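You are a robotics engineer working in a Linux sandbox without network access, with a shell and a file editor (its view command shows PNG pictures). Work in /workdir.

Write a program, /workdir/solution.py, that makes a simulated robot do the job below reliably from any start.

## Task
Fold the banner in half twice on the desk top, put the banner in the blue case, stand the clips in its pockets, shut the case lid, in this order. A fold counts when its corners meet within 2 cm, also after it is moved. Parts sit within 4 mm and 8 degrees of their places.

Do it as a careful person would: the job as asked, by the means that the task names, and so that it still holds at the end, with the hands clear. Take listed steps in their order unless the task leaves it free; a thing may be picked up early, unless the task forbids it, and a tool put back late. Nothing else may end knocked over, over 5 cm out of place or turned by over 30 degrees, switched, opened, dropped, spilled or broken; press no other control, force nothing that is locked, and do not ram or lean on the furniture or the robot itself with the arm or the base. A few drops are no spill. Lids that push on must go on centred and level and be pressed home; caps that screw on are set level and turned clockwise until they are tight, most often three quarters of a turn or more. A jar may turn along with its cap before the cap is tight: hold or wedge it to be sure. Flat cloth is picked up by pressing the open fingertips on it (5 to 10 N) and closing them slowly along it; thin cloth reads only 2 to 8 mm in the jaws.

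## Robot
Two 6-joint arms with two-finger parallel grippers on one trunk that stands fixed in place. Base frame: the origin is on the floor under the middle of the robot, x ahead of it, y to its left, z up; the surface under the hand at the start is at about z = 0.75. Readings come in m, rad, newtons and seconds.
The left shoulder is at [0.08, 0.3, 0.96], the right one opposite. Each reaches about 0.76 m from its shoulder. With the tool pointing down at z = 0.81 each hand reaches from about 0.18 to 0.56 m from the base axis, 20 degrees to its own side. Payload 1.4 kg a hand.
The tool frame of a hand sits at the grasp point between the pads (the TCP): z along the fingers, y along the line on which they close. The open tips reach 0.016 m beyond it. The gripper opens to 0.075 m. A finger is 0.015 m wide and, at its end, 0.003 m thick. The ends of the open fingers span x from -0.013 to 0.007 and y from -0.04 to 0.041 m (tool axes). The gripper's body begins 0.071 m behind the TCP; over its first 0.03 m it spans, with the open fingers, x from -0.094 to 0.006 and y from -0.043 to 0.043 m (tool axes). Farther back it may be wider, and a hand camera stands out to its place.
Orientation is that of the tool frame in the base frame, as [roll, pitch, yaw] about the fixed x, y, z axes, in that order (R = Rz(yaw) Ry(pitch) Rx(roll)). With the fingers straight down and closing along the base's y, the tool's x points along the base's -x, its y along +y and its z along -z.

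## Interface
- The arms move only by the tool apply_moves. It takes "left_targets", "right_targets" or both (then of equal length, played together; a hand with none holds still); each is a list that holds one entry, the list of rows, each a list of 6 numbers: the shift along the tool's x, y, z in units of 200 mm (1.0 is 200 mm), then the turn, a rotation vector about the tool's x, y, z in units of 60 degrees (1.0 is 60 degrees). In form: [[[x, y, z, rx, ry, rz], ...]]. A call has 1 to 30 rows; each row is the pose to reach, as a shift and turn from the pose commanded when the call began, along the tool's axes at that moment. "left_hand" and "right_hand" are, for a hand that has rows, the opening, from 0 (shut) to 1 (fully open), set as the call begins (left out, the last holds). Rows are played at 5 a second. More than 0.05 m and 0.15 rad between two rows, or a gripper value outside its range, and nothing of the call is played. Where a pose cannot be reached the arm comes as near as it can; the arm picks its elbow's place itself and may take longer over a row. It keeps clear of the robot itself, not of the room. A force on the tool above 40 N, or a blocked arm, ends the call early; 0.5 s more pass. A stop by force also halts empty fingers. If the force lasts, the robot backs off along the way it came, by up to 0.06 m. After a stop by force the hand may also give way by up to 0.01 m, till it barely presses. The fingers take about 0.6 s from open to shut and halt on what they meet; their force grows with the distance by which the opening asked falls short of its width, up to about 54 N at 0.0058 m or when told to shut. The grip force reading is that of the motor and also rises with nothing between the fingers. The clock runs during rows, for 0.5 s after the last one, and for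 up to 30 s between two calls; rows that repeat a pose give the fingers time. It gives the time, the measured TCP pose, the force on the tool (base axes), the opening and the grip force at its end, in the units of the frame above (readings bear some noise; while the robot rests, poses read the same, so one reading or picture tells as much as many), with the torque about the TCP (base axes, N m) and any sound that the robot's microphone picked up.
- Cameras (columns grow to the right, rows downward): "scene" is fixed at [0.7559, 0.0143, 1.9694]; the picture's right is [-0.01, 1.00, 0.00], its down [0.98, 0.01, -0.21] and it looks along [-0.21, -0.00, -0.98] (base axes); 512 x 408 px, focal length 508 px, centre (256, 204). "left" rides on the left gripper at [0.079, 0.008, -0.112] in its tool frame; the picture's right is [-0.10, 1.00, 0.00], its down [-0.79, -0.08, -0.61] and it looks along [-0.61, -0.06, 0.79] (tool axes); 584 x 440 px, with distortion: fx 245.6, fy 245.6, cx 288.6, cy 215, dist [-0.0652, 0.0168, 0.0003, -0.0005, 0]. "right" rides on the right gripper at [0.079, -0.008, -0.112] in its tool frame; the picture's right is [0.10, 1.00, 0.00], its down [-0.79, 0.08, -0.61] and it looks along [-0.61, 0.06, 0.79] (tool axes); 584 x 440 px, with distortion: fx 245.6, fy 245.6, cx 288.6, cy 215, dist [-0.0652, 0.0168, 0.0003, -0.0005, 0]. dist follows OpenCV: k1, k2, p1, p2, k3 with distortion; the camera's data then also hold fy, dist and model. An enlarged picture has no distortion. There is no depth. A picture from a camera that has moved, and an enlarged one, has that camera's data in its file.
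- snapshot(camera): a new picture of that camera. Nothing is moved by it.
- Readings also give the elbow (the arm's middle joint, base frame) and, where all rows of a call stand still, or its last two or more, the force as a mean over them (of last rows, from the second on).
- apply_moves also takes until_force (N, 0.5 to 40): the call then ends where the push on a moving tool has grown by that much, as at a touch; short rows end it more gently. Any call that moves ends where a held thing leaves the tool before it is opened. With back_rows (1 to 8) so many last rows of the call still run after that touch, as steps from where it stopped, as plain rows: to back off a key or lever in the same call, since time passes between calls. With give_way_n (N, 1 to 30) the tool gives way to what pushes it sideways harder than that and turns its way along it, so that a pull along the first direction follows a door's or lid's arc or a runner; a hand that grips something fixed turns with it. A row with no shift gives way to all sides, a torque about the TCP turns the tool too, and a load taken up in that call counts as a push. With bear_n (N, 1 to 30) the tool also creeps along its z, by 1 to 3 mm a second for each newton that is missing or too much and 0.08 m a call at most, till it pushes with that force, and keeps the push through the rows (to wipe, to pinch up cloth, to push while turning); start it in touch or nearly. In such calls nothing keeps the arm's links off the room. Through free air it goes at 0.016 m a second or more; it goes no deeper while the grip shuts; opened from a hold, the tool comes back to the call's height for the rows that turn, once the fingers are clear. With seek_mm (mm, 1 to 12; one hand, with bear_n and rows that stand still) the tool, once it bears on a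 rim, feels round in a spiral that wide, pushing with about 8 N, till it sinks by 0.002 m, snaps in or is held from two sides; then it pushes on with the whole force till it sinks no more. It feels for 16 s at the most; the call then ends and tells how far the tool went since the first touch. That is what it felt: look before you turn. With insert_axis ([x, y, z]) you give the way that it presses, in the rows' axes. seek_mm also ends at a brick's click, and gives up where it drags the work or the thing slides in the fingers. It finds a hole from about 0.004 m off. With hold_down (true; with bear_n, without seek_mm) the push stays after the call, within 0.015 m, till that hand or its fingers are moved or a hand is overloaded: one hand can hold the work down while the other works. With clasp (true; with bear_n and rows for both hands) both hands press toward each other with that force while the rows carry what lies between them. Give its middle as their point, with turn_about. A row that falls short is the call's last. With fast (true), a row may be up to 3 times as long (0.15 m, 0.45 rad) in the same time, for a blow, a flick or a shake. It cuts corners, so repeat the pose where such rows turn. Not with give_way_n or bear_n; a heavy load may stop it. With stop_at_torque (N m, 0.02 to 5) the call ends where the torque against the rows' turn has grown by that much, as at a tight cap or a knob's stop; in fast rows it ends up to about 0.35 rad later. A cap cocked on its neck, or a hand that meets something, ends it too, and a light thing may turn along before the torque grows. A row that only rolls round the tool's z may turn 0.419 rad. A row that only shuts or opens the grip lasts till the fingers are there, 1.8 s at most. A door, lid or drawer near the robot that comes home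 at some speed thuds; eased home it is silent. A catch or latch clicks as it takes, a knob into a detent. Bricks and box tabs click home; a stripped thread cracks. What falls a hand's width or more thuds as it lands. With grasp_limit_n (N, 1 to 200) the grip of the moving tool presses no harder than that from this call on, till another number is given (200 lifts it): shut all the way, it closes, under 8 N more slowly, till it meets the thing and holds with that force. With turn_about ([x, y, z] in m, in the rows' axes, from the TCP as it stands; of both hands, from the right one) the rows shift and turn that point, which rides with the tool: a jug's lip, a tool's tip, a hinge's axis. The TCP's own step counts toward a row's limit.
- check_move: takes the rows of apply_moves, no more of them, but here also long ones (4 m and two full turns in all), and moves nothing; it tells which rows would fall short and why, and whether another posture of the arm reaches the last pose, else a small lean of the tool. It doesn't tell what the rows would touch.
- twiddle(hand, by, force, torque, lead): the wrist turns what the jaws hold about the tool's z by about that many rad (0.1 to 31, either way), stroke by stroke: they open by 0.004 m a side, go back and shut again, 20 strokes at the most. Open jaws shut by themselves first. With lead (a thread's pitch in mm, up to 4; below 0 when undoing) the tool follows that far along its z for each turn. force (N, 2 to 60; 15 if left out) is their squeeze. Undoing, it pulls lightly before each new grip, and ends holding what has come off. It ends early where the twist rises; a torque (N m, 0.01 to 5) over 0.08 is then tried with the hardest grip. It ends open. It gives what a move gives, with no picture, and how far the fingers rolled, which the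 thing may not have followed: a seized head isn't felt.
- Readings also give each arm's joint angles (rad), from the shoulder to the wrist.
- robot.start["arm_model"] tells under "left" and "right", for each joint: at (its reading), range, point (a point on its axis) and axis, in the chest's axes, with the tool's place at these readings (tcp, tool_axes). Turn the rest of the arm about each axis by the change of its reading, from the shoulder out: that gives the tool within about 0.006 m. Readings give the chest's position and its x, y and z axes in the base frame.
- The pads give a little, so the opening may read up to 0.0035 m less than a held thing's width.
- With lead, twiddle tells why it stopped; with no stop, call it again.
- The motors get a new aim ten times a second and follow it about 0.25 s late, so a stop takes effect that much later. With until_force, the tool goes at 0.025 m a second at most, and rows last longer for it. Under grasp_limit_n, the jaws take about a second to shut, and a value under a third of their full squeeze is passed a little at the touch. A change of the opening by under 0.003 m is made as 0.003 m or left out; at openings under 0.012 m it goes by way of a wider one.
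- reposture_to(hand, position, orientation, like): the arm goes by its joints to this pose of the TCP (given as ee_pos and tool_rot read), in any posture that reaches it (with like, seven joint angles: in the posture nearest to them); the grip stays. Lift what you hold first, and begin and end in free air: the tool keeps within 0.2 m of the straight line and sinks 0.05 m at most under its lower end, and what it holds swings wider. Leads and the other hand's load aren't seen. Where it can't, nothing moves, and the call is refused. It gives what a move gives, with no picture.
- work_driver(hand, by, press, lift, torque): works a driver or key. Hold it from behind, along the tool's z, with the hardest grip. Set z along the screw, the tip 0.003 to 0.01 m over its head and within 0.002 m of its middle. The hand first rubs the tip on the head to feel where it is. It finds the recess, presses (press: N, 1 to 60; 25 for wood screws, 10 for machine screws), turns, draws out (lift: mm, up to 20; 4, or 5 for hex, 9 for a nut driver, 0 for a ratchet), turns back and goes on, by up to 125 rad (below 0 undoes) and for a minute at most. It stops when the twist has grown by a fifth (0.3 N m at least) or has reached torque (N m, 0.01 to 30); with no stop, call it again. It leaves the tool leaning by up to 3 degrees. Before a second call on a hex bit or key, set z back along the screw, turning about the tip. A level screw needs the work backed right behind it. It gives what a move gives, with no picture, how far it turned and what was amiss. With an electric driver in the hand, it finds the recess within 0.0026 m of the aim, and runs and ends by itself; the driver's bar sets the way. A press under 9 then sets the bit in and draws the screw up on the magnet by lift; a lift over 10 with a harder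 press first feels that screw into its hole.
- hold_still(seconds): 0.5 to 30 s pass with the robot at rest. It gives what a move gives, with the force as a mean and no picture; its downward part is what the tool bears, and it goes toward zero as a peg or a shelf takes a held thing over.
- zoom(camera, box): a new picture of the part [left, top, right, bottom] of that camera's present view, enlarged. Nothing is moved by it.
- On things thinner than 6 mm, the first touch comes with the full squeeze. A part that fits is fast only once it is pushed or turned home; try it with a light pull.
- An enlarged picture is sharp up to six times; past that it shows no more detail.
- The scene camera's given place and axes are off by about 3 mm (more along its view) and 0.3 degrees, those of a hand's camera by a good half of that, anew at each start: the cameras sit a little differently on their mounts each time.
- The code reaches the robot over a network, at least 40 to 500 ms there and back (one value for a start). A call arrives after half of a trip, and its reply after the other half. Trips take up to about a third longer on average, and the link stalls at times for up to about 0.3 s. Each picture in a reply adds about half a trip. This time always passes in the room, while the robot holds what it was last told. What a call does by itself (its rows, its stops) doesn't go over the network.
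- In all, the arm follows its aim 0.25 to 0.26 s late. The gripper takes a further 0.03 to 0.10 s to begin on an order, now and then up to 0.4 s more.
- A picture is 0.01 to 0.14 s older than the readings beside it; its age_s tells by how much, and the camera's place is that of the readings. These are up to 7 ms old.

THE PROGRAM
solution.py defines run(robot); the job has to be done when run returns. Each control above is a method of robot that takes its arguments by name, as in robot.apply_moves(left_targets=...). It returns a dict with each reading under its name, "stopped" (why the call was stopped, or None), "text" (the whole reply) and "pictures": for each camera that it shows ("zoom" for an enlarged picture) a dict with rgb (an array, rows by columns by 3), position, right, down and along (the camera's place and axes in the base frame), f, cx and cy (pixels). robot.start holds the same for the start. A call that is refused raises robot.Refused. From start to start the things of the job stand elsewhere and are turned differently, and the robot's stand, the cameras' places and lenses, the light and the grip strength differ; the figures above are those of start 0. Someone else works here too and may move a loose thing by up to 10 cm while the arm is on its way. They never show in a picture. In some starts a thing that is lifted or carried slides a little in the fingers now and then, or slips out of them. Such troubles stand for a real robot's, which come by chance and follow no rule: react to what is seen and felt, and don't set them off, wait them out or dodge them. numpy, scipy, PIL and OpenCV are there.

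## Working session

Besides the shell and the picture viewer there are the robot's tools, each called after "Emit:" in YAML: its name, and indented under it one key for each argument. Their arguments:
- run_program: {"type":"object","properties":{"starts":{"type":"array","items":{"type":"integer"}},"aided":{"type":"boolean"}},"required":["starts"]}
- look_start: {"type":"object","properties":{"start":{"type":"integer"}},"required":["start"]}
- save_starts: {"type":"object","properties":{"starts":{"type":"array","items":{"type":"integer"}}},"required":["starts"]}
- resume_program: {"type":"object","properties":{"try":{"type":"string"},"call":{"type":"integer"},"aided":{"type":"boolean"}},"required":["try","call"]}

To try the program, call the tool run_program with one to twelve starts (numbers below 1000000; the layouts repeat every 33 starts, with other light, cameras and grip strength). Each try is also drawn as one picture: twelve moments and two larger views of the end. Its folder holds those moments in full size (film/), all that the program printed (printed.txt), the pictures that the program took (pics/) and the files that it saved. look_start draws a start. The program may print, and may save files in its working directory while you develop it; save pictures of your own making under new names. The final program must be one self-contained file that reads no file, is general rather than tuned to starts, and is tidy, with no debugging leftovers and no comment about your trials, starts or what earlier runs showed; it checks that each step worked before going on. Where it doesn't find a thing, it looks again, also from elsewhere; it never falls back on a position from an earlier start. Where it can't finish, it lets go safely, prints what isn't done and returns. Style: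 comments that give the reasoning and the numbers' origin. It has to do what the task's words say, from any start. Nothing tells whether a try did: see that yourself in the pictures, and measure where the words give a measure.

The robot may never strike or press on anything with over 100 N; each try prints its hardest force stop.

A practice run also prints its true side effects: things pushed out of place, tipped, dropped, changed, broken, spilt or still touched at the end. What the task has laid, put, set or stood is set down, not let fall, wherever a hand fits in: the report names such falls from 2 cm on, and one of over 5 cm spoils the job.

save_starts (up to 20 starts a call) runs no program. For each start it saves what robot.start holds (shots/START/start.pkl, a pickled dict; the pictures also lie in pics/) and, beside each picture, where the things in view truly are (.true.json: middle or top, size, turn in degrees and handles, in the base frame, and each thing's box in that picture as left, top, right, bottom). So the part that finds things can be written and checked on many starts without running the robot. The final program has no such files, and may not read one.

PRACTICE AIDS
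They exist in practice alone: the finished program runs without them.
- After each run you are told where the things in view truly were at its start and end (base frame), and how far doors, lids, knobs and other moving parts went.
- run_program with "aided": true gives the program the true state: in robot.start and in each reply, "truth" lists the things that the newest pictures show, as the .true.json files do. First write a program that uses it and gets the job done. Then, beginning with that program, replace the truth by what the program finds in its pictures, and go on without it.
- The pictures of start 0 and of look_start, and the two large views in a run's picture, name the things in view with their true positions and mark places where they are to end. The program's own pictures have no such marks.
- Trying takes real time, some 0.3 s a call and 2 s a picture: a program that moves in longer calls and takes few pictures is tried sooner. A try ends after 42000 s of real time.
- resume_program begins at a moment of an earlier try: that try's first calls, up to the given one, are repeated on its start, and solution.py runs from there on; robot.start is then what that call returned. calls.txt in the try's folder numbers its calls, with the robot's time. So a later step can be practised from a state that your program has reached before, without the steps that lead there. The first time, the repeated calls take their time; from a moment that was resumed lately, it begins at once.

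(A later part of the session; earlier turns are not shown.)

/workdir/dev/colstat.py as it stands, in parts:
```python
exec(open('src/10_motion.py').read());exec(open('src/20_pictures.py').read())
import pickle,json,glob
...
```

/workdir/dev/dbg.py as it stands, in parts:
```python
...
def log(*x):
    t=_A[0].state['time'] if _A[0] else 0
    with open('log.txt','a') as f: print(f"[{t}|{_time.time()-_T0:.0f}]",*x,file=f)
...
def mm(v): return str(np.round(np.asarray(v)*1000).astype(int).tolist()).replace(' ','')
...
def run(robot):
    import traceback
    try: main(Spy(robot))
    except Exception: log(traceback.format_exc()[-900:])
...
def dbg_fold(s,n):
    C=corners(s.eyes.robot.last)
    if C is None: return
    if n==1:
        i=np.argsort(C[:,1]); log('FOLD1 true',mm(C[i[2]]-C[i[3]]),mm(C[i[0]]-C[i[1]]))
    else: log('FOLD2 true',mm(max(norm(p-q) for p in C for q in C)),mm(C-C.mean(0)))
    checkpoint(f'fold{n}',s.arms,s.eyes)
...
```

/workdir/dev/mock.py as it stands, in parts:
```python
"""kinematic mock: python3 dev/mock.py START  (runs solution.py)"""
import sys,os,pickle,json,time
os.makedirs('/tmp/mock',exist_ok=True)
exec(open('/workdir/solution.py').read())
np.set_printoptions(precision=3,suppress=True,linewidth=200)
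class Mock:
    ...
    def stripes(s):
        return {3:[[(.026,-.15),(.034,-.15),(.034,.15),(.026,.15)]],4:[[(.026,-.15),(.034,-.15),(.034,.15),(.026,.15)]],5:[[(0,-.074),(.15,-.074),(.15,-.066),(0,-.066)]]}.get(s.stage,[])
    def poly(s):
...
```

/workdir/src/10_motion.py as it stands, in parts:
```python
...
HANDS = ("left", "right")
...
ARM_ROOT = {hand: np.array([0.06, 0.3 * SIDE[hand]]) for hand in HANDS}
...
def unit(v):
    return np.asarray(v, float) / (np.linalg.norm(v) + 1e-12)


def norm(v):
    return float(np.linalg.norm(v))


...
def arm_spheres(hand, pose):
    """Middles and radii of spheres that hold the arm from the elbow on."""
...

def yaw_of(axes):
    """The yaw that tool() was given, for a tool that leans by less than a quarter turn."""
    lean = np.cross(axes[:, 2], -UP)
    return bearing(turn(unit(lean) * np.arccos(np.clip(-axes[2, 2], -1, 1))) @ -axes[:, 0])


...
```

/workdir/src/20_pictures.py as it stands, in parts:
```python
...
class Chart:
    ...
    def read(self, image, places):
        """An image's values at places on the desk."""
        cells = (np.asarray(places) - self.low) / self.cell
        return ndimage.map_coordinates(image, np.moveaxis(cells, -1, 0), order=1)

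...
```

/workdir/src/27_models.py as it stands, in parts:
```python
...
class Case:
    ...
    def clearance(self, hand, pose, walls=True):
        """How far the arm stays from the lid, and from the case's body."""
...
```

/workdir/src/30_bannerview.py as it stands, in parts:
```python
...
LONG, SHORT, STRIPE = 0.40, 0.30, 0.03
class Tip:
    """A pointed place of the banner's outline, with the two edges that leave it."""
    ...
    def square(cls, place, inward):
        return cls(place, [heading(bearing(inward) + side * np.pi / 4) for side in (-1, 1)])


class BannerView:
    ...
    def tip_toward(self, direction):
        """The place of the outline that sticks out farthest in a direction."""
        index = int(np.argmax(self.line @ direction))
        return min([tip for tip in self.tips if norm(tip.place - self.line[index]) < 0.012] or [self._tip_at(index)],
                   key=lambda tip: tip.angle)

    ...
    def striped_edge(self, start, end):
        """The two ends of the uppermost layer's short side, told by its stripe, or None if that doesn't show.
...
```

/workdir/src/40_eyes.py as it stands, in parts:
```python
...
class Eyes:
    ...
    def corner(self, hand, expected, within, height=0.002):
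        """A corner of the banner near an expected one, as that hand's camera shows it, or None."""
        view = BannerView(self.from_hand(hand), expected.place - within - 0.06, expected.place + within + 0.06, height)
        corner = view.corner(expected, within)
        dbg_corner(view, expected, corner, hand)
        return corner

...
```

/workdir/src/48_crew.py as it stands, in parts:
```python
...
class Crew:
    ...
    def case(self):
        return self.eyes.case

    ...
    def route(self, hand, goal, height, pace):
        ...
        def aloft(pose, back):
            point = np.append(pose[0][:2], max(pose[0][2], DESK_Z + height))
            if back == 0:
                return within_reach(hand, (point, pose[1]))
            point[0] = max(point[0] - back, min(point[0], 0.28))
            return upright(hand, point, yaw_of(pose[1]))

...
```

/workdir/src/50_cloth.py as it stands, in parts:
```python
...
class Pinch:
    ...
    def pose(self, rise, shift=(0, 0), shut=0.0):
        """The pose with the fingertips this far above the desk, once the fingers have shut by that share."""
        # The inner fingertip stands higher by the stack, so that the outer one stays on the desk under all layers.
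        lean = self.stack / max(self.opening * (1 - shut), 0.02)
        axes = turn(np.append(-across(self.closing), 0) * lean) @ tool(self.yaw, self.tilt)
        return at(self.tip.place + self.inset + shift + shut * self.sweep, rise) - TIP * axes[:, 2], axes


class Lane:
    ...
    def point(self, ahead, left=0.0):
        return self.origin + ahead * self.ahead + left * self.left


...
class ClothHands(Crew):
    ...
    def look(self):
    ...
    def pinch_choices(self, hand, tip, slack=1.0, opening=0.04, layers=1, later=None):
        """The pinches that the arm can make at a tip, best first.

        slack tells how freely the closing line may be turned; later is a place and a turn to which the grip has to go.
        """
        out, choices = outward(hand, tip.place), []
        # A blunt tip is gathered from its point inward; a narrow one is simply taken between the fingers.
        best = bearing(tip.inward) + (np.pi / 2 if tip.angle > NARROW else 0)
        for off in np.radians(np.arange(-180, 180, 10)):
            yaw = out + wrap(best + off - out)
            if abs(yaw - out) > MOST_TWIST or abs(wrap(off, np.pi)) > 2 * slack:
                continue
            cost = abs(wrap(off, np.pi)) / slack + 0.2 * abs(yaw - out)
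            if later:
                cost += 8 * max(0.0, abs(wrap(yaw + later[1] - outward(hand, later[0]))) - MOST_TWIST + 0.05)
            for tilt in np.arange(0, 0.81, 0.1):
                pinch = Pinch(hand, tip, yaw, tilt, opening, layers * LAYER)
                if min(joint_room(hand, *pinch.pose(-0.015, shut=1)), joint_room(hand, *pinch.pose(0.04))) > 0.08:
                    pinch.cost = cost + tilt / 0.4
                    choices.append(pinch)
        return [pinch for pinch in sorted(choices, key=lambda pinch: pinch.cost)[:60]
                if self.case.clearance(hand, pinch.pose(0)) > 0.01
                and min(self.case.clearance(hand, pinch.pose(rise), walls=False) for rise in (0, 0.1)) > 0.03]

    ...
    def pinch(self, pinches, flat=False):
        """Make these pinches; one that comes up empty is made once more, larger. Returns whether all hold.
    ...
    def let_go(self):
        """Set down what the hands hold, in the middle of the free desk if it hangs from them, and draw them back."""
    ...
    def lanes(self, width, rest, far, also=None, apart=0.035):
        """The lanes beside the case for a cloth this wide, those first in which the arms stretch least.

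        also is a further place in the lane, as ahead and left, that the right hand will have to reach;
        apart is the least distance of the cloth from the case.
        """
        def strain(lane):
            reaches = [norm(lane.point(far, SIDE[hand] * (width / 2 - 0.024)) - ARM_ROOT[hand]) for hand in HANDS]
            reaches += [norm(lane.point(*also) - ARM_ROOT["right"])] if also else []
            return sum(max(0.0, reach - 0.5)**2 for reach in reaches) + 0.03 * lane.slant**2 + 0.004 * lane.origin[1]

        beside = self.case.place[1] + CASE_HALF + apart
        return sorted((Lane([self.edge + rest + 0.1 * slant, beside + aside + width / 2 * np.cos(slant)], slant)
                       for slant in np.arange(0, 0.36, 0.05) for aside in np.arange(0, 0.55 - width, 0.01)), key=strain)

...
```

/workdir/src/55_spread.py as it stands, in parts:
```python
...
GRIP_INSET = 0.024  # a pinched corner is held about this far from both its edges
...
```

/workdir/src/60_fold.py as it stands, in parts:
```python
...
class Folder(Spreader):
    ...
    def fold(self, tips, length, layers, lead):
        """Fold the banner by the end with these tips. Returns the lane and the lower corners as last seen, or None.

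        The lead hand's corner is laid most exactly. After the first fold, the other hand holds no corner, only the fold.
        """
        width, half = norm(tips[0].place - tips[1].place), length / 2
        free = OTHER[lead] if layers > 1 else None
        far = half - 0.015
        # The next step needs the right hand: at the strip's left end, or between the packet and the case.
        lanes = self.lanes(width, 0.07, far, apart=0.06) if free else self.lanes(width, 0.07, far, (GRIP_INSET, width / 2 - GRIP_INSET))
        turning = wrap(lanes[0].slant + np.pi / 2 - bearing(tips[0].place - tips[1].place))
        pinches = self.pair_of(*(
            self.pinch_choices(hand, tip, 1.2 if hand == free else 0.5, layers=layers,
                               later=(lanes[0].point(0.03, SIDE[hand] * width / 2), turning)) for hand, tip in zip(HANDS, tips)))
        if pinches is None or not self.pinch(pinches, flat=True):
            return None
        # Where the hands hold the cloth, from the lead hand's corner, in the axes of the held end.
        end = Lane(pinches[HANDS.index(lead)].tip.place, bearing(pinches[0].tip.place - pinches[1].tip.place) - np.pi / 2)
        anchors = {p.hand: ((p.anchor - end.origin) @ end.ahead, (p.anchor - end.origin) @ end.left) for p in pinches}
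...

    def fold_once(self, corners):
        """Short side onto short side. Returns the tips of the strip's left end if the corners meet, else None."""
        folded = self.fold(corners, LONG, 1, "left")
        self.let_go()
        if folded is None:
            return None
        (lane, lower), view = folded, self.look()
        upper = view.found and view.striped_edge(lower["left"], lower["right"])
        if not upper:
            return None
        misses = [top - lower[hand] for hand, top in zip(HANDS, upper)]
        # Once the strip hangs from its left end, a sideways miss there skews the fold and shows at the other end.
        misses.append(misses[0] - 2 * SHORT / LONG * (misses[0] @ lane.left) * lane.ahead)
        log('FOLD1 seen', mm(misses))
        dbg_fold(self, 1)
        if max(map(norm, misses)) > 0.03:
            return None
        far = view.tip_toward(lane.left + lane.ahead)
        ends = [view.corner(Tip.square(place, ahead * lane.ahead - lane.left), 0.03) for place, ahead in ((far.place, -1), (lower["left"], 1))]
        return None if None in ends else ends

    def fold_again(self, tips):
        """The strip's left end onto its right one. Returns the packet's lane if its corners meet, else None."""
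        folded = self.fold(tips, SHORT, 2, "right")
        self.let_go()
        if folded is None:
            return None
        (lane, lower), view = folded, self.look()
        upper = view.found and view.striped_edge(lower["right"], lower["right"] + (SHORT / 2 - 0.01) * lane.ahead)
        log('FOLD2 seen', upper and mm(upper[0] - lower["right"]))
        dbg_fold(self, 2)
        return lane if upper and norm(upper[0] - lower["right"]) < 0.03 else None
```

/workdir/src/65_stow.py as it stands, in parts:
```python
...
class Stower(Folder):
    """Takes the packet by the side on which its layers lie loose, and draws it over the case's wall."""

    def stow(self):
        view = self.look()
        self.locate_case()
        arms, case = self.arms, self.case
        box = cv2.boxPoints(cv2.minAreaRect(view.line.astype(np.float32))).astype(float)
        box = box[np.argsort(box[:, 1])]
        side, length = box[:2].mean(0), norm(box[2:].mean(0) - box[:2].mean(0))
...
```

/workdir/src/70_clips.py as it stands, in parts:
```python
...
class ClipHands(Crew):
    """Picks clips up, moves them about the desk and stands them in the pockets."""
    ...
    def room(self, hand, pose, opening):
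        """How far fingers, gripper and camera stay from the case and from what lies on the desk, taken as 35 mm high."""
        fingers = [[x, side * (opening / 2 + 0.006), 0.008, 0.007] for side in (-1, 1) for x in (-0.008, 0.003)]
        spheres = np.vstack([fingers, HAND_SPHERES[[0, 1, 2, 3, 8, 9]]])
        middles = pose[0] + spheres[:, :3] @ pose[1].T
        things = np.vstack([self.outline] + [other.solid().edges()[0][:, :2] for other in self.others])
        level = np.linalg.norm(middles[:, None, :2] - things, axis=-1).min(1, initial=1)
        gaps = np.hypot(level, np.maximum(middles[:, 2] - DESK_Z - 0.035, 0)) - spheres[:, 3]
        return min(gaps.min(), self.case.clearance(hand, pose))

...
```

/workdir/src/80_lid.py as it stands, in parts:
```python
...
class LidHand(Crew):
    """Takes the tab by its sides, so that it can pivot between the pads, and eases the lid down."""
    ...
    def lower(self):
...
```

```bash
cd /workdir && pkill -f mock.py; python3 - <<'P'
p='src/60_fold.py'; s=open(p).read()
s=s.replace("""        # The next step needs the right hand: at the strip's left end, or between the packet and the case.
        lanes = self.lanes(width, 0.07, far, apart=0.06) if free else self.lanes(width, 0.07, far, (GRIP_INSET, width / 2 - GRIP_INSET))
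""","""        # The next step needs the left hand at the strip's right end, or the right one between packet and case.
        lanes = self.lanes(width, 0.07, far, apart=0.06) if free else self.lanes(width, 0.07, far, (GRIP_INSET, GRIP_INSET - width / 2))
""")
old=s[s.index("    def fold_once"):]
new='''    def fold_once(self, corners):
        """Short side onto short side. Returns the tips of the strip's right end if the corners meet, else None."""
        folded = self.fold(corners, LONG, 1, "right")
        self.let_go()
        if folded is None:
            return None
        (lane, lower), view = folded, self.look()
        upper = view.striped_edge(lower["left"], lower["right"])
        dbg_fold(self, 1)
        if not upper:
            return None
        misses = [top - lower[hand] for hand, top in zip(HANDS, upper)]
        # Once the strip hangs from its right end, a sideways miss there skews the fold and shows at the other end.
        misses.append(misses[1] + 2 * SHORT / LONG * (misses[1] @ lane.left) * lane.ahead)
        log('FOLD1 seen', mm(misses))
        if max(map(norm, misses)) > 0.04:
            return None
        far = view.tip_toward(lane.ahead - lane.left)
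        ends = [view.corner(Tip.square(place, ahead * lane.ahead + lane.left), 0.03) for place, ahead in ((lower["right"], 1), (far.place, -1))]
        log('ends', [e and mm(e.place) for e in ends])
        return None if None in ends else ends

    def fold_again(self, tips):
        """The strip's right end onto its left one. Returns whether the corners meet."""
        folded = self.fold(tips, SHORT, 2, "left")
        self.let_go()
        if folded is None:
            return False
        (lane, lower), view = folded, self.look()
        upper = view.striped_edge(lower["left"] + (SHORT / 2 - 0.01) * lane.ahead, lower["left"])
        log('FOLD2 seen', upper and mm(upper[1] - lower["left"]))
        dbg_fold(self, 2)
        return view.area < 0.045
'''
s=s.replace(old,new); open(p,'w').write(s)
p='src/50_cloth.py'; s=open(p).read()
s=s.replace("that the right hand will have to reach;","that the left hand will have to reach;")
s=s.replace('reaches += [norm(lane.point(*also) - ARM_ROOT["right"])] if also else []','reaches += [norm(lane.point(*also) - ARM_ROOT["left"])] if also else []')
s=s.replace("                if self.case.clearance(hand, pinch.pose(0)) > 0.01\n","                if self.case.clearance(hand, pinch.pose(0)) > 0.01 and off_trunk(hand, pinch.pose(0)) > 0.005\n")
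open(p,'w').write(s)
p='src/10_motion.py'; s=open(p).read()
s=s.replace('''def yaw_of(axes):''','''def off_trunk(hand, pose):
    """How far the hand stays from the beam that carries the arms, whose corner was measured in pictures."""
    middles, radii = arm_spheres(hand, pose)
    return float((np.linalg.norm(np.maximum(np.abs(middles) - [0.163, 0.44, 0.85], 0), axis=1) - radii).min())


def yaw_of(axes):''')
open(p,'w').write(s)
p='src/70_clips.py'; s=open(p).read()
s=s.replace("return min(gaps.min(), self.case.clearance(hand, pose))","return min(gaps.min(), self.case.clearance(hand, pose), off_trunk(hand, pose))")
open(p,'w').write(s)
p='src/48_crew.py'; s=open(p).read()
s=s.replace('''            point[0] = max(point[0] - back, min(point[0], 0.28))
''','''            out = point[:2] - ARM_ROOT[hand]
            point[:2] -= unit(out) * np.clip(norm(out) - 0.28, 0, back)
''')
open(p,'w').write(s)
p='src/65_stow.py'; s=open(p).read()
s=s.replace("Takes the packet by the side on which its layers lie loose, and draws it over the case's wall.","Takes the packet by the first fold, far from the corners, and draws it over the case's wall.")
open(p,'w').write(s)
p='dev/mock.py'; s=open(p).read()
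s=s.replace("5:[[(0,-.074),(.15,-.074),(.15,-.066),(0,-.066)]]","5:[[(0,.074),(.15,.074),(.15,.066),(0,.066)]]")
s=s.replace('import sys,os,pickle,json,time\n','import sys,os,pickle,json,time\nos.environ["OMP_NUM_THREADS"]=os.environ["OPENBLAS_NUM_THREADS"]="1"\n')
s=s.replace("run(M);","cv2.setNumThreads(1)\nif os.environ.get('CLOTH'): ClipHands.stand_clips=ClipHands.clear_lane=LidHand.shut_lid=lambda s:None\nrun(M);")
open(p,'w').write(s)
P
dev/b.sh e14; for pair in "13 16" "4 24" "22 10" "2 14" "20 15"; do for n in $pair; do CLOTH=1 python3 dev/mock.py $n > /tmp/m$n.txt 2>&1 & done; wait; done;  for n in 13 16 4 24 22 10 2 14 20 15; do echo == $n; grep -E "MOCK|TIGHT|Trace|Trouble|Error|grasp|STOW |ROUND|pinch" /tmp/m$n.txt | grep -v "MOCK low"| cut -c1-120 | sed 's/ press.*//; s/ off.*//; s/^\[[^]]*\]//' | awk '{k=$1 $2 $3; if(k!=p||$1!="MOCK")print; p=k}' | tail -n +6 | grep -v "stage 3" | head -16 | tr '\n' '|' | sed 's/pinch //g; s/ang [0-9]* //g'; echo; done
```

```text
built
== 13
 l [539,552] yaw -19 tilt 0.3 askew 10 | r [300,235] yaw 96 tilt 0.5 askew 0 | l [330,366] yaw 45 tilt 0.0 askew 0 | r [330,67] yaw 135 tilt 0.0 askew 0 | grasp {'left': (45, 0.0), 'right': (135, 0.0)} 73 span 249 drop 376| MOCK stage 4 lane [70,313] 0.0| ROUND diagonal None| l [333,348] yaw 39 tilt 0.0 askew 0 | ROUND diagonal None| l [333,348] yaw 39 tilt 0.0 askew 0 | ROUND diagonal None| l [333,348] yaw 39 tilt 0.0 askew 0 | ROUND diagonal None| l [333,348] yaw 39 tilt 0.0 askew 0 |
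== 16
 l [540,183] yaw -27 tilt 0.1 askew 0 | r [300,5] yaw 81 tilt 0.0 askew 0 | l [330,147] yaw 45 tilt 0.0 askew 0 | r [330,-154] yaw -45 tilt 0.0 askew 0 | grasp {'left': (45, 0.0), 'right': (-45, 0.0)} 89 span 251 drop 376| MOCK stage 4 lane [70,533] 0.0| l [329,-131] yaw -45 tilt 0.3 askew 0 | r [529,-133] yaw 45 tilt 0.4 askew 0 | grasp {'left': (-135, 0.2), 'right': (-45, 0.0)} 17 span 150 drop 276| MOCK stage 5 lane [70,439] 0.0| STOW [404,-177] 202 0.0 0.2 162| r [404,-180] yaw 0 tilt 0.2 askew 0 | STOW RESULT True|
== 4
 l [588,233] yaw -17 tilt 0.2 askew 10 | r [350,55] yaw 79 tilt 0.0 askew 0 | ROUND edge 0.3| l [381,146] yaw -84 tilt 0.0 askew 90 | r [381,-153] yaw -45 tilt 0.0 askew 0 | MOCK stage 4 lane [70,462] 0.0| ROUND edge 0.3| l [381,146] yaw -85 tilt 0.0 askew 90 | r [381,-153] yaw -45 tilt 0.0 askew 0 | MOCK stage 5 lane [70,462] 0.0| ROUND diagonal 0.3| l [380,97] yaw 46 tilt 0.0 askew 0 | Traceback (most recent call last):|Trouble: the banner is not to be seen on the desk|
== 24
 l [489,494] yaw -25 tilt 0.0 askew 0 | r [251,316] yaw 81 tilt 0.7 askew 0 | l [281,297] yaw 45 tilt 0.0 askew 0 | r [279,-2] yaw 135 tilt 0.0 askew 0 | grasp {'left': (45, 0.0), 'right': (135, 0.0)} 72 span 249 drop 376| MOCK stage 4 lane [70,313] 0.0| ROUND diagonal None| l [281,299] yaw 43 tilt 0.0 askew 0 | r [477,-3] yaw 81 tilt 0.2 askew 40 | MOCK stage 5 lane [70,322] 0.0| ROUND diagonal 0.3| l [429,257] yaw -47 tilt 0.0 askew 0 | ROUND diagonal None| ROUND diagonal None|
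== 22
 l [589,444] yaw -18 tilt 0.3 askew 10 | r [351,267] yaw 78 tilt 0.6 askew 0 | l [380,257] yaw 45 tilt 0.0 askew 0 | r [379,-43] yaw 135 tilt 0.0 askew 0 | grasp {'left': (45, 0.0), 'right': (135, 0.0)} 83 span 249 drop 376| MOCK stage 4 lane [70,313] 0.0| ROUND diagonal None| l [380,246] yaw 47 tilt 0.0 askew 0 | r [578,-52] yaw -37 tilt 0.6 askew 80 | MOCK stage 5 lane [70,382] 0.0| ROUND diagonal 0.3| l [381,267] yaw 44 tilt 0.0 askew 0 | ROUND diagonal None| ROUND diagonal None|
== 10
 l [588,395] yaw -26 tilt 0.3 askew 0 | r [350,215] yaw 82 tilt 0.5 askew 0 | l [380,197] yaw 45 tilt 0.0 askew 0 | r [380,-103] yaw 135 tilt 0.0 askew 0 | grasp {'left': (45, 0.0), 'right': (135, 0.0)} 88 span 250 drop 376| MOCK stage 4 lane [70,314] 0.0| ROUND diagonal None| l [380,200] yaw 44 tilt 0.0 askew 0 | ROUND diagonal None| l [380,200] yaw 44 tilt 0.0 askew 0 | ROUND diagonal None| l [380,200] yaw 44 tilt 0.0 askew 0 | ROUND diagonal None| l [380,200] yaw 44 tilt 0.0 askew 0 |
== 2
 l [489,394] yaw -27 tilt 0.0 askew 0 | r [252,215] yaw 83 tilt 0.3 askew 0 | l [280,197] yaw 46 tilt 0.0 askew 0 | r [280,-103] yaw 126 tilt 0.0 askew 10 | grasp {'left': (45, 0.0), 'right': (125, 0.0)} 79 span 251 drop 374| MOCK stage 4 lane [70,313] 0.0| l [280,-101] yaw -55 tilt 0.7 askew 10 | r [480,-103] yaw 75 tilt 0.0 askew 30 | grasp {'left': (-143, 0.5), 'right': (-13, 0.0)} 21 span 138 drop 279| MOCK stage 5 lane [70,288] 0.0| STOW [354,-79] 204 -0.0 0.2 22| r [354,-82] yaw -0 tilt 0.2 askew 0 | STOW RESULT True|
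== 14
 l [539,344] yaw 63 tilt 0.0 askew 90 | r [301,26] yaw 96 tilt 0.0 askew 0 | l [331,147] yaw 45 tilt 0.0 askew 0 | r [330,-154] yaw 125 tilt 0.0 askew 10 | grasp {'left': (45, 0.0), 'right': (125, 0.0)} 86 span 251 drop 374| MOCK stage 4 lane [70,334] 0.0| l [330,-130] yaw -45 tilt 0.6 askew 0 | r [530,-132] yaw 65 tilt 0.2 askew 20 | grasp {'left': (-133, 0.2), 'right': (-23, 0.0)} 23 span 143 drop 278| MOCK stage 5 lane [70,289] 0.0| STOW [405,-129] 204 -0.0 0.2 22| r [405,-132] yaw -0 tilt 0.2 askew 0 | STOW RESULT True|
== 20
 l [540,443] yaw -26 tilt 0.1 askew 0 | r [301,266] yaw 82 tilt 0.6 askew 0 | l [330,247] yaw 45 tilt 0.0 askew 0 | r [329,-53] yaw 135 tilt 0.0 askew 0 | grasp {'left': (45, 0.0), 'right': (135, 0.0)} 79 span 250 drop 376| MOCK stage 4 lane [70,313] 0.0| ROUND diagonal None| l [331,249] yaw 43 tilt 0.0 askew 0 | ROUND diagonal None| l [331,249] yaw 43 tilt 0.0 askew 0 | ROUND diagonal None| l [331,249] yaw 43 tilt 0.0 askew 0 | ROUND diagonal None| l [331,249] yaw 43 tilt 0.0 askew 0 |
== 15
 l [540,482] yaw 64 tilt 0.0 askew 90 | r [300,315] yaw 81 tilt 0.7 askew 0 | l [330,307] yaw 45 tilt 0.0 askew 0 | r [329,7] yaw 135 tilt 0.0 askew 0 | grasp {'left': (46, 0.0), 'right': (136, 0.0)} 76 span 250 drop 376| MOCK stage 4 lane [70,313] 0.0| ROUND diagonal None| l [529,297] yaw -46 tilt 0.0 askew 0 | ROUND diagonal None| l [529,297] yaw -46 tilt 0.0 askew 0 | ROUND diagonal None| l [529,297] yaw -46 tilt 0.0 askew 0 | ROUND diagonal None| l [529,297] yaw -46 tilt 0.0 askew 0 |
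```

```bash
cd /workdir && ls && wc -l src/*.py dev/*.py
```

```text
__pycache__
dev
old
pics
runs
shots
solution.py
src
start0
v
   349 src/10_motion.py
   109 src/20_pictures.py
   132 src/25_fitting.py
    71 src/27_models.py
   132 src/30_bannerview.py
    47 src/35_clipview.py
   157 src/40_eyes.py
    91 src/45_calibration.py
    83 src/48_crew.py
   226 src/50_cloth.py
   153 src/55_spread.py
   132 src/60_fold.py
    65 src/65_stow.py
   260 src/70_clips.py
    69 src/80_lid.py
    21 dev/am.py
    52 dev/base0.py
    45 dev/cm.py
    28 dev/cm2.py
    37 dev/cm3.py
    19 dev/colstat.py
   140 dev/dbg.py
    17 dev/e1.py
    11 dev/e10.py
    81 dev/e11.py
    95 dev/e12.py
    16 dev/e13.py
    19 dev/e14.py
    21 dev/e2.py
    21 dev/e3.py
    36 dev/e4.py
    34 dev/e5.py
    41 dev/e6.py
    16 dev/e7.py
     3 dev/e8.py
    52 dev/e9.py
    16 dev/kfit.py
     6 dev/lib.py
   116 dev/mock.py
    20 dev/poseerr.py
    19 dev/ps.py
    13 dev/sheet.py
     6 dev/t1.py
    21 dev/t2.py
    17 dev/t3.py
    18 dev/t4.py
    18 dev/tv.py
  3151 total
```

```bash
cd /workdir && cat src/00*.py src/10_motion.py
```

```text
from copy import copy
from functools import lru_cache
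from itertools import chain, product

import numpy as np
import cv2
from scipy import ndimage
from scipy.optimize import least_squares
from scipy.spatial.transform import Rotation

# ---------------------------------------------------------------------------------------------
# Geometry of the arms
# ---------------------------------------------------------------------------------------------

HANDS = ("left", "right")
SIDE = {"left": 1.0, "right": -1.0}
OTHER = {"left": "right", "right": "left"}
DESK_Z = 0.75
TIP = 0.016  # the fingertips reach this far beyond the TCP
FULL_GAP = 0.075
ROW_TIME, LONGEST_ROW = 0.2, 0.11
UP = np.array([0.0, 0.0, 1.0])
POINTING_DOWN = np.diag([-1.0, 1.0, -1.0])

# Link sizes and joint ranges, read off robot.start["arm_model"].
ARM_ROOT = {hand: np.array([0.06, 0.3 * SIDE[hand]]) for hand in HANDS}
SHOULDER_OUT, SHOULDER_Z = 0.02, 0.96
UPPER_ARM, FOREARM, WRIST_LINK, ELBOW_ZERO = 0.264, 0.2523, 0.074, 0.240
WRIST_TO_TCP = np.array([0.0437, 0.0, 0.1664])
JOINT_LOW = np.array([-2.58, -1.536, 0.30, -1.536, -1.536, -2.059])
JOINT_HIGH = np.array([2.58, 2.059, 3.054, 1.536, 1.536, 2.059])
MOST_TWIST = 1.92  # of the hand's yaw from the arm's own direction: the last joint's range, less a margin
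# Friction stops each joint short of its command; this is four fifths of that angle, so as not to overshoot.
JOINT_DRAG = np.radians([0.25, 1.0, 0.8, 0.6, 0.35, 0.6])
# Spheres (x, y, z, radius in the tool's axes) round wrist, gripper, fingers and camera, sized from pictures.
HAND_SPHERES = np.array([[-0.044, 0, -0.166, 0.045], [-0.044, 0, -0.115, 0.052], [-0.04, 0.035, -0.07, 0.035],
                         [-0.04, -0.035, -0.07, 0.035], [-0.02, 0.035, -0.03, 0.022], [-0.02, -0.035, -0.03, 0.022],
                         [-0.003, 0.025, 0.004, 0.012], [-0.003, -0.025, 0.004, 0.012], [0.035, 0, -0.125, 0.022],
                         [0.079, 0, -0.112, 0.025]])


class Trouble(Exception):
    """A step failed in a way that the program cannot mend."""


def unit(v):
    return np.asarray(v, float) / (np.linalg.norm(v) + 1e-12)


def norm(v):
    return float(np.linalg.norm(v))


def wrap(angle, period=2 * np.pi):
    return (angle + period / 2) % period - period / 2


def bearing(v):
    return float(np.arctan2(v[1], v[0]))


def heading(angle):
    return np.array([np.cos(angle), np.sin(angle)])


def across(v):
    """The plane vector v turned a quarter turn to the left."""
    return np.array([-v[1], v[0]])


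def at(xy, height):
    """The point this high above the desk."""
    return np.array([xy[0], xy[1], DESK_Z + height])


def turn(rotvec):
    return cv2.Rodrigues(np.asarray(rotvec, float))[0]


def yawed(yaw):
    return turn(UP * yaw)


def turn_between(a, b):
    """Rotation vector, in base axes, that takes orientation a to b."""
    return Rotation.from_matrix(b @ a.T).as_rotvec()


def tool(yaw, tilt=0.0, toward=None):
    """Fingers down, closing across the direction yaw, then swung out by tilt toward a bearing."""
    toward = yaw if toward is None else toward
    axis = np.array([np.sin(toward), -np.cos(toward), 0.0])
    return turn(axis * tilt) @ turn(UP * yaw) @ POINTING_DOWN


def outward(hand, point):
    """The bearing of a point as seen from the arm's first joint."""
    return bearing(np.asarray(point)[:2] - ARM_ROOT[hand])


def joints_for(hand, position, axes):
    """Inverse kinematics: the six joint angles, and by how far (m) the pose is beyond the stretched arm."""
    wrist = position - axes @ WRIST_TO_TCP
    swing = outward(hand, wrist)
    local = turn(-UP * swing) @ axes
    sideways = np.arcsin(np.clip(local[1, 2], -1, 1))
    pitch = np.arctan2(local[0, 2], local[2, 2]) % (2 * np.pi)
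    roll = bearing(((turn([0, pitch, 0]) @ turn([-sideways, 0, 0])).T @ local)[:, 0])
    out = norm(wrist[:2] - ARM_ROOT[hand]) - SHOULDER_OUT - WRIST_LINK * np.sin(pitch)
    up = wrist[2] - SHOULDER_Z - WRIST_LINK * np.cos(pitch)
    span = np.hypot(out, up)
    bend = np.arccos(np.clip((span**2 - UPPER_ARM**2 - FOREARM**2) / (2 * UPPER_ARM * FOREARM), -1, 1))
    shoulder = np.arctan2(out, up) - np.arctan2(FOREARM * np.sin(bend), UPPER_ARM + FOREARM * np.cos(bend))
    elbow = bend + ELBOW_ZERO
    joints = np.array([swing, shoulder, elbow, wrap(pitch - shoulder - elbow), sideways, roll])
    return joints, max(0.0, span - UPPER_ARM - FOREARM)


def pose_for(hand, joints):
    """Forward kinematics."""
    swing, shoulder, elbow, wrist, sideways, roll = joints
    slopes = np.array([shoulder, shoulder + elbow - ELBOW_ZERO, shoulder + elbow + wrist])
    links = np.array([UPPER_ARM, FOREARM, WRIST_LINK])
    centre = np.append(ARM_ROOT[hand] + heading(swing) * (SHOULDER_OUT + links @ np.sin(slopes)),
                       SHOULDER_Z + links @ np.cos(slopes))
    axes = turn(UP * swing) @ turn([0, slopes[2], 0]) @ turn([-sideways, 0, 0]) @ turn(UP * roll)
    return centre + axes @ WRIST_TO_TCP, axes


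def jacobian(hand, joints):
    """Shift and turn of the tool (rows) for each joint (columns)."""
    position, axes = pose_for(hand, joints)
    nudged = [pose_for(hand, joints + 1e-5 * step) for step in np.eye(6)]
    return np.array([np.append(p - position, turn_between(axes, r)) for p, r in nudged]).T / 1e-5


def joint_room(hand, position, axes):
    """How far (rad) the joint nearest to a limit stays from it at this pose; below 0 if out of reach."""
    joints, beyond = joints_for(hand, position, axes)
    return float(np.minimum(joints - JOINT_LOW, JOINT_HIGH - joints).min()) - 10 * beyond


def blend(a, b, share):
    return a[0] + (b[0] - a[0]) * share, turn(turn_between(a[1], b[1]) * share) @ a[1]


def stride(a, b):
    """The distance between two poses; as in a row's limits, 3 rad count as a metre."""
    return max(norm(b[0] - a[0]), norm(turn_between(a[1], b[1])) / 3)


def within_reach(hand, pose):
    """The pose, with the fingers swung outward as far as it takes to keep the joints off their limits."""
    point, axes = pose
    pivot = np.append(-across(heading(outward(hand, point))), 0)
    best, most = pose, -np.inf
    for tilt in np.arange(0, 1.2, 0.03):
        leaning = turn(pivot * tilt) @ axes
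        room = joint_room(hand, point, leaning)
        if room > 0.05:
            return point, leaning
        if room > most + 0.01:
            best, most = (point, leaning), room
    return best


def swung(hand, a, b, share):
    """A pose between a and b on an arc round the arm's root, on which no joint turns the long way round."""
    polar = [np.array([outward(hand, p), norm(p[:2] - ARM_ROOT[hand]), p[2]]) for p, _ in (a, b)]
    swing, radius, z = polar[0] + share * (polar[1] - polar[0])
    joints = [joints_for(hand, *pose)[0] for pose in (a, b)]
    axes = pose_for(hand, joints[0] + share * (joints[1] - joints[0]))[1]
    return np.append(ARM_ROOT[hand] + radius * heading(swing), z), axes


def arm_spheres(hand, pose):
    """Middles and radii of spheres that hold the arm from the elbow on."""
    point, axes = pose
    swing, shoulder, elbow, wrist = joints_for(hand, point, axes)[0][:4]

    def along(slope):
        return np.append(np.sin(slope) * heading(swing), np.cos(slope))

    joint = np.append(ARM_ROOT[hand] + SHOULDER_OUT * heading(swing), SHOULDER_Z) + UPPER_ARM * along(shoulder)
    forearm = joint + np.outer(np.linspace(0, FOREARM, 5), along(shoulder + elbow - ELBOW_ZERO))
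    motor = point - axes @ WRIST_TO_TCP + 0.055 * along(shoulder + elbow + wrist - np.pi / 2)
    middles = np.vstack([forearm, motor, point + HAND_SPHERES[:, :3] @ axes.T])
    return middles, np.concatenate([[0.05] * 5, [0.042], HAND_SPHERES[:, 3]])


def between_arms(poses):
    """How far the two arms stay from each other."""
    (left, left_radii), (right, right_radii) = (arm_spheres(hand, poses[hand]) for hand in HANDS)
    return float((np.linalg.norm(left[:, None] - right, axis=-1) - left_radii[:, None] - right_radii).min())


def off_trunk(hand, pose):
    """How far the hand stays from the beam that carries the arms, whose corner was measured in pictures."""
    middles, radii = arm_spheres(hand, pose)
    return float((np.linalg.norm(np.maximum(np.abs(middles) - [0.163, 0.44, 0.85], 0), axis=1) - radii).min())


def yaw_of(axes):
    """The yaw that tool() was given, for a tool that leans by less than a quarter turn."""
    lean = np.cross(axes[:, 2], -UP)
    return bearing(turn(unit(lean) * np.arccos(np.clip(-axes[2, 2], -1, 1))) @ -axes[:, 0])


def upright(hand, point, yaw=None, room=0.15):
    """The pose at a point with the fingers as near to vertical as the reach allows."""
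    point, out = np.array(point, float), outward(hand, point)
    yaw = out if yaw is None else out + np.clip(wrap(yaw - out), -1.8, 1.8)
    poses = [(point, tool(yaw, tilt, out)) for tilt in np.arange(0, 1.6, 0.04)]
    rooms = [min(joint_room(hand, *pose), room) for pose in poses]
    return poses[int(np.argmax(rooms))]


def fingertips(pose):
    return pose[0] + TIP * pose[1][:, 2]


def fingertips_at(hand, point, axes):
    """The pose with the fingertips at a point, its axes turned and swung outward no more than the joints require."""
    out = outward(hand, point)
    twist = wrap(yaw_of(axes) - out)
    axes = yawed(np.clip(twist, -MOST_TWIST, MOST_TWIST) - twist) @ axes
    best, most = None, -np.inf
    for tilt in np.arange(0, 1.6, 0.04):
        leaning = turn(np.append(-across(heading(out)), 0) * tilt) @ axes
        pose = point - TIP * leaning[:, 2], leaning
        room = joint_room(hand, *pose)
        if room > 0.11:
            return pose
        if room > most + 0.01:
            best, most = pose, room
    return best


class Arms:
    """Moves the hands to true poses in the base frame, making up for the joints' zero errors and friction."""

    def __init__(self, robot):
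        self.robot = robot
        self.state = robot.start
        self.zero_error = {hand: np.zeros(6) for hand in HANDS}
        self.sent, self.aim, self.lead = {}, {}, {}
        self.clicks = 0
        for hand in HANDS:
            self.take_reading_as_aim(hand)

    def reading(self, hand):
        axes = Rotation.from_euler("xyz", self.state[hand + "_tool_rot"]).as_matrix()
        return np.array(self.state[hand + "_ee_pos"]), axes

    def joints(self, hand):
        return joints_for(hand, *self.reading(hand))[0] + self.zero_error[hand]

    def pose(self, hand):
        return pose_for(hand, self.joints(hand))

    def gap(self, hand):
        return self.state[hand + "_finger_gap"]

    def set_zero_error(self, hand, zero_error):
        self.aim[hand] = pose_for(hand, joints_for(hand, *self.aim[hand])[0] + zero_error - self.zero_error[hand])
        self.zero_error[hand] = zero_error

    def take_reading_as_aim(self, hand):
        self.sent[hand], self.aim[hand], self.lead[hand] = self.reading(hand), self.pose(hand), np.zeros(6)

    def _commands(self, hand, poses):
        """The poses to ask for: each joint's command leads by its drag in the direction in which it moves."""
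        commands, before = [], joints_for(hand, *self.aim[hand])[0]
        for pose in poses:
            joints, lead = joints_for(hand, *pose)[0], self.lead[hand]
            self.lead[hand] = np.clip(lead + 3 * (joints - before), np.minimum(lead, -JOINT_DRAG), np.maximum(lead, JOINT_DRAG))
            commands.append(pose_for(hand, np.clip(joints + self.lead[hand] - self.zero_error[hand], JOINT_LOW, JOINT_HIGH)))
            before = joints
        return commands

    def play(self, rows, gaps=None, **options):
        """One call of apply_moves. Returns why it was stopped, if it was."""
        commands = {hand: self._commands(hand, poses) for hand, poses in rows.items()}
        for hand, poses in commands.items():
            origin, axes = self.sent[hand]
            options[hand + "_targets"] = [[
                (axes.T @ (p - origin) / 0.2).tolist() + (axes.T @ turn_between(axes, r) / (np.pi / 3)).tolist()
                for p, r in poses]]
            if max(map(stride, [self.sent[hand]] + poses, poses)) > 0.049:
                options["fast"] = True
        for hand, gap in (gaps or {}).items():
            options[hand + "_hand"] = float(np.clip(gap / FULL_GAP, 0, 1))
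        self.state = self.robot.apply_moves(**options)
        self.clicks += "click" in self.state["text"]
        for hand, poses in rows.items():
            if self.state["stopped"]:
                self.take_reading_as_aim(hand)
            else:
                self.sent[hand], self.aim[hand] = commands[hand][-1], poses[-1]
        return self.state["stopped"]

    def follow(self, paths, speed=0.2, gaps=None, wait=0, **options):
        """Move the hands in step through their waypoints; speed is in m/s, or a list with one for each leg."""
        legs = len(next(iter(paths.values())))
        rows = {hand: [] for hand in paths}
        for leg, pace in enumerate(np.broadcast_to(speed, legs)):
            ends = {hand: (path[leg - 1] if leg else self.aim[hand], path[leg]) for hand, path in paths.items()}
            count = max(1, int(np.ceil(max(stride(*pair) for pair in ends.values()) / (ROW_TIME * pace))))
            shares = np.arange(1, count + 1) / count
            if leg == legs - 1 and pace > 0.15:
                shares = np.insert(shares, -1, 1 - 0.25 / count)  # a gentle stop, as the wrist trails
            for hand, pair in ends.items():
                rows[hand] += [within_reach(hand, blend(*pair, share)) for share in shares]
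        return self.play_all(rows, gaps, wait, **options)

    def play_all(self, rows, gaps=None, wait=0, **options):
        """Any number of rows; a hand that has fewer waits for the other."""
        count = max(map(len, rows.values())) + wait
        steps = {hand: [self.aim[hand]] for hand in rows}
        for index in range(count):
            ends = {hand: (steps[hand][-1], poses[min(index, len(poses) - 1)]) for hand, poses in rows.items()}
            parts = 1 + int(max(stride(*pair) for pair in ends.values()) / LONGEST_ROW)
            for hand, pair in ends.items():
                steps[hand] += [blend(*pair, part / parts) for part in range(1, parts + 1)]
        for first in range(1, len(next(iter(steps.values()))), 30):
            stopped = self.play({hand: poses[first:first + 30] for hand, poses in steps.items()}, gaps, **options)
            if stopped:
                return stopped
        return None

    def go(self, hand, *waypoints, gap=None, **options):
        return self.follow({hand: list(waypoints)}, gaps=None if gap is None else {hand: gap}, **options)

    def grip(self, gaps, **options):
        return self.play({hand: [self.aim[hand]] for hand in gaps}, gaps, **options)

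    def settle(self, hands, tolerance=0.001, tries=4):
        """Nudge the joints' commands till the hands, which must be free of contact, rest at their aims."""
        for _ in range(tries):
            off = [hand for hand in hands if stride(self.pose(hand), self.aim[hand]) > tolerance]
            if not off:
                return
            for hand in off:
                miss = joints_for(hand, *self.aim[hand])[0] - self.joints(hand)
                way = np.sign(miss)
                # A joint sticks till its command is a whole drag ahead; what it already has of that counts.
                lead = way * np.maximum(way * (self.lead[hand] + miss), 0.8 * JOINT_DRAG)
                self.lead[hand] = np.where(np.abs(miss) > 0.001, lead, self.lead[hand])
            self.play({hand: [self.aim[hand]] for hand in off})cat: 'src/00*.py': No such file or directory
```

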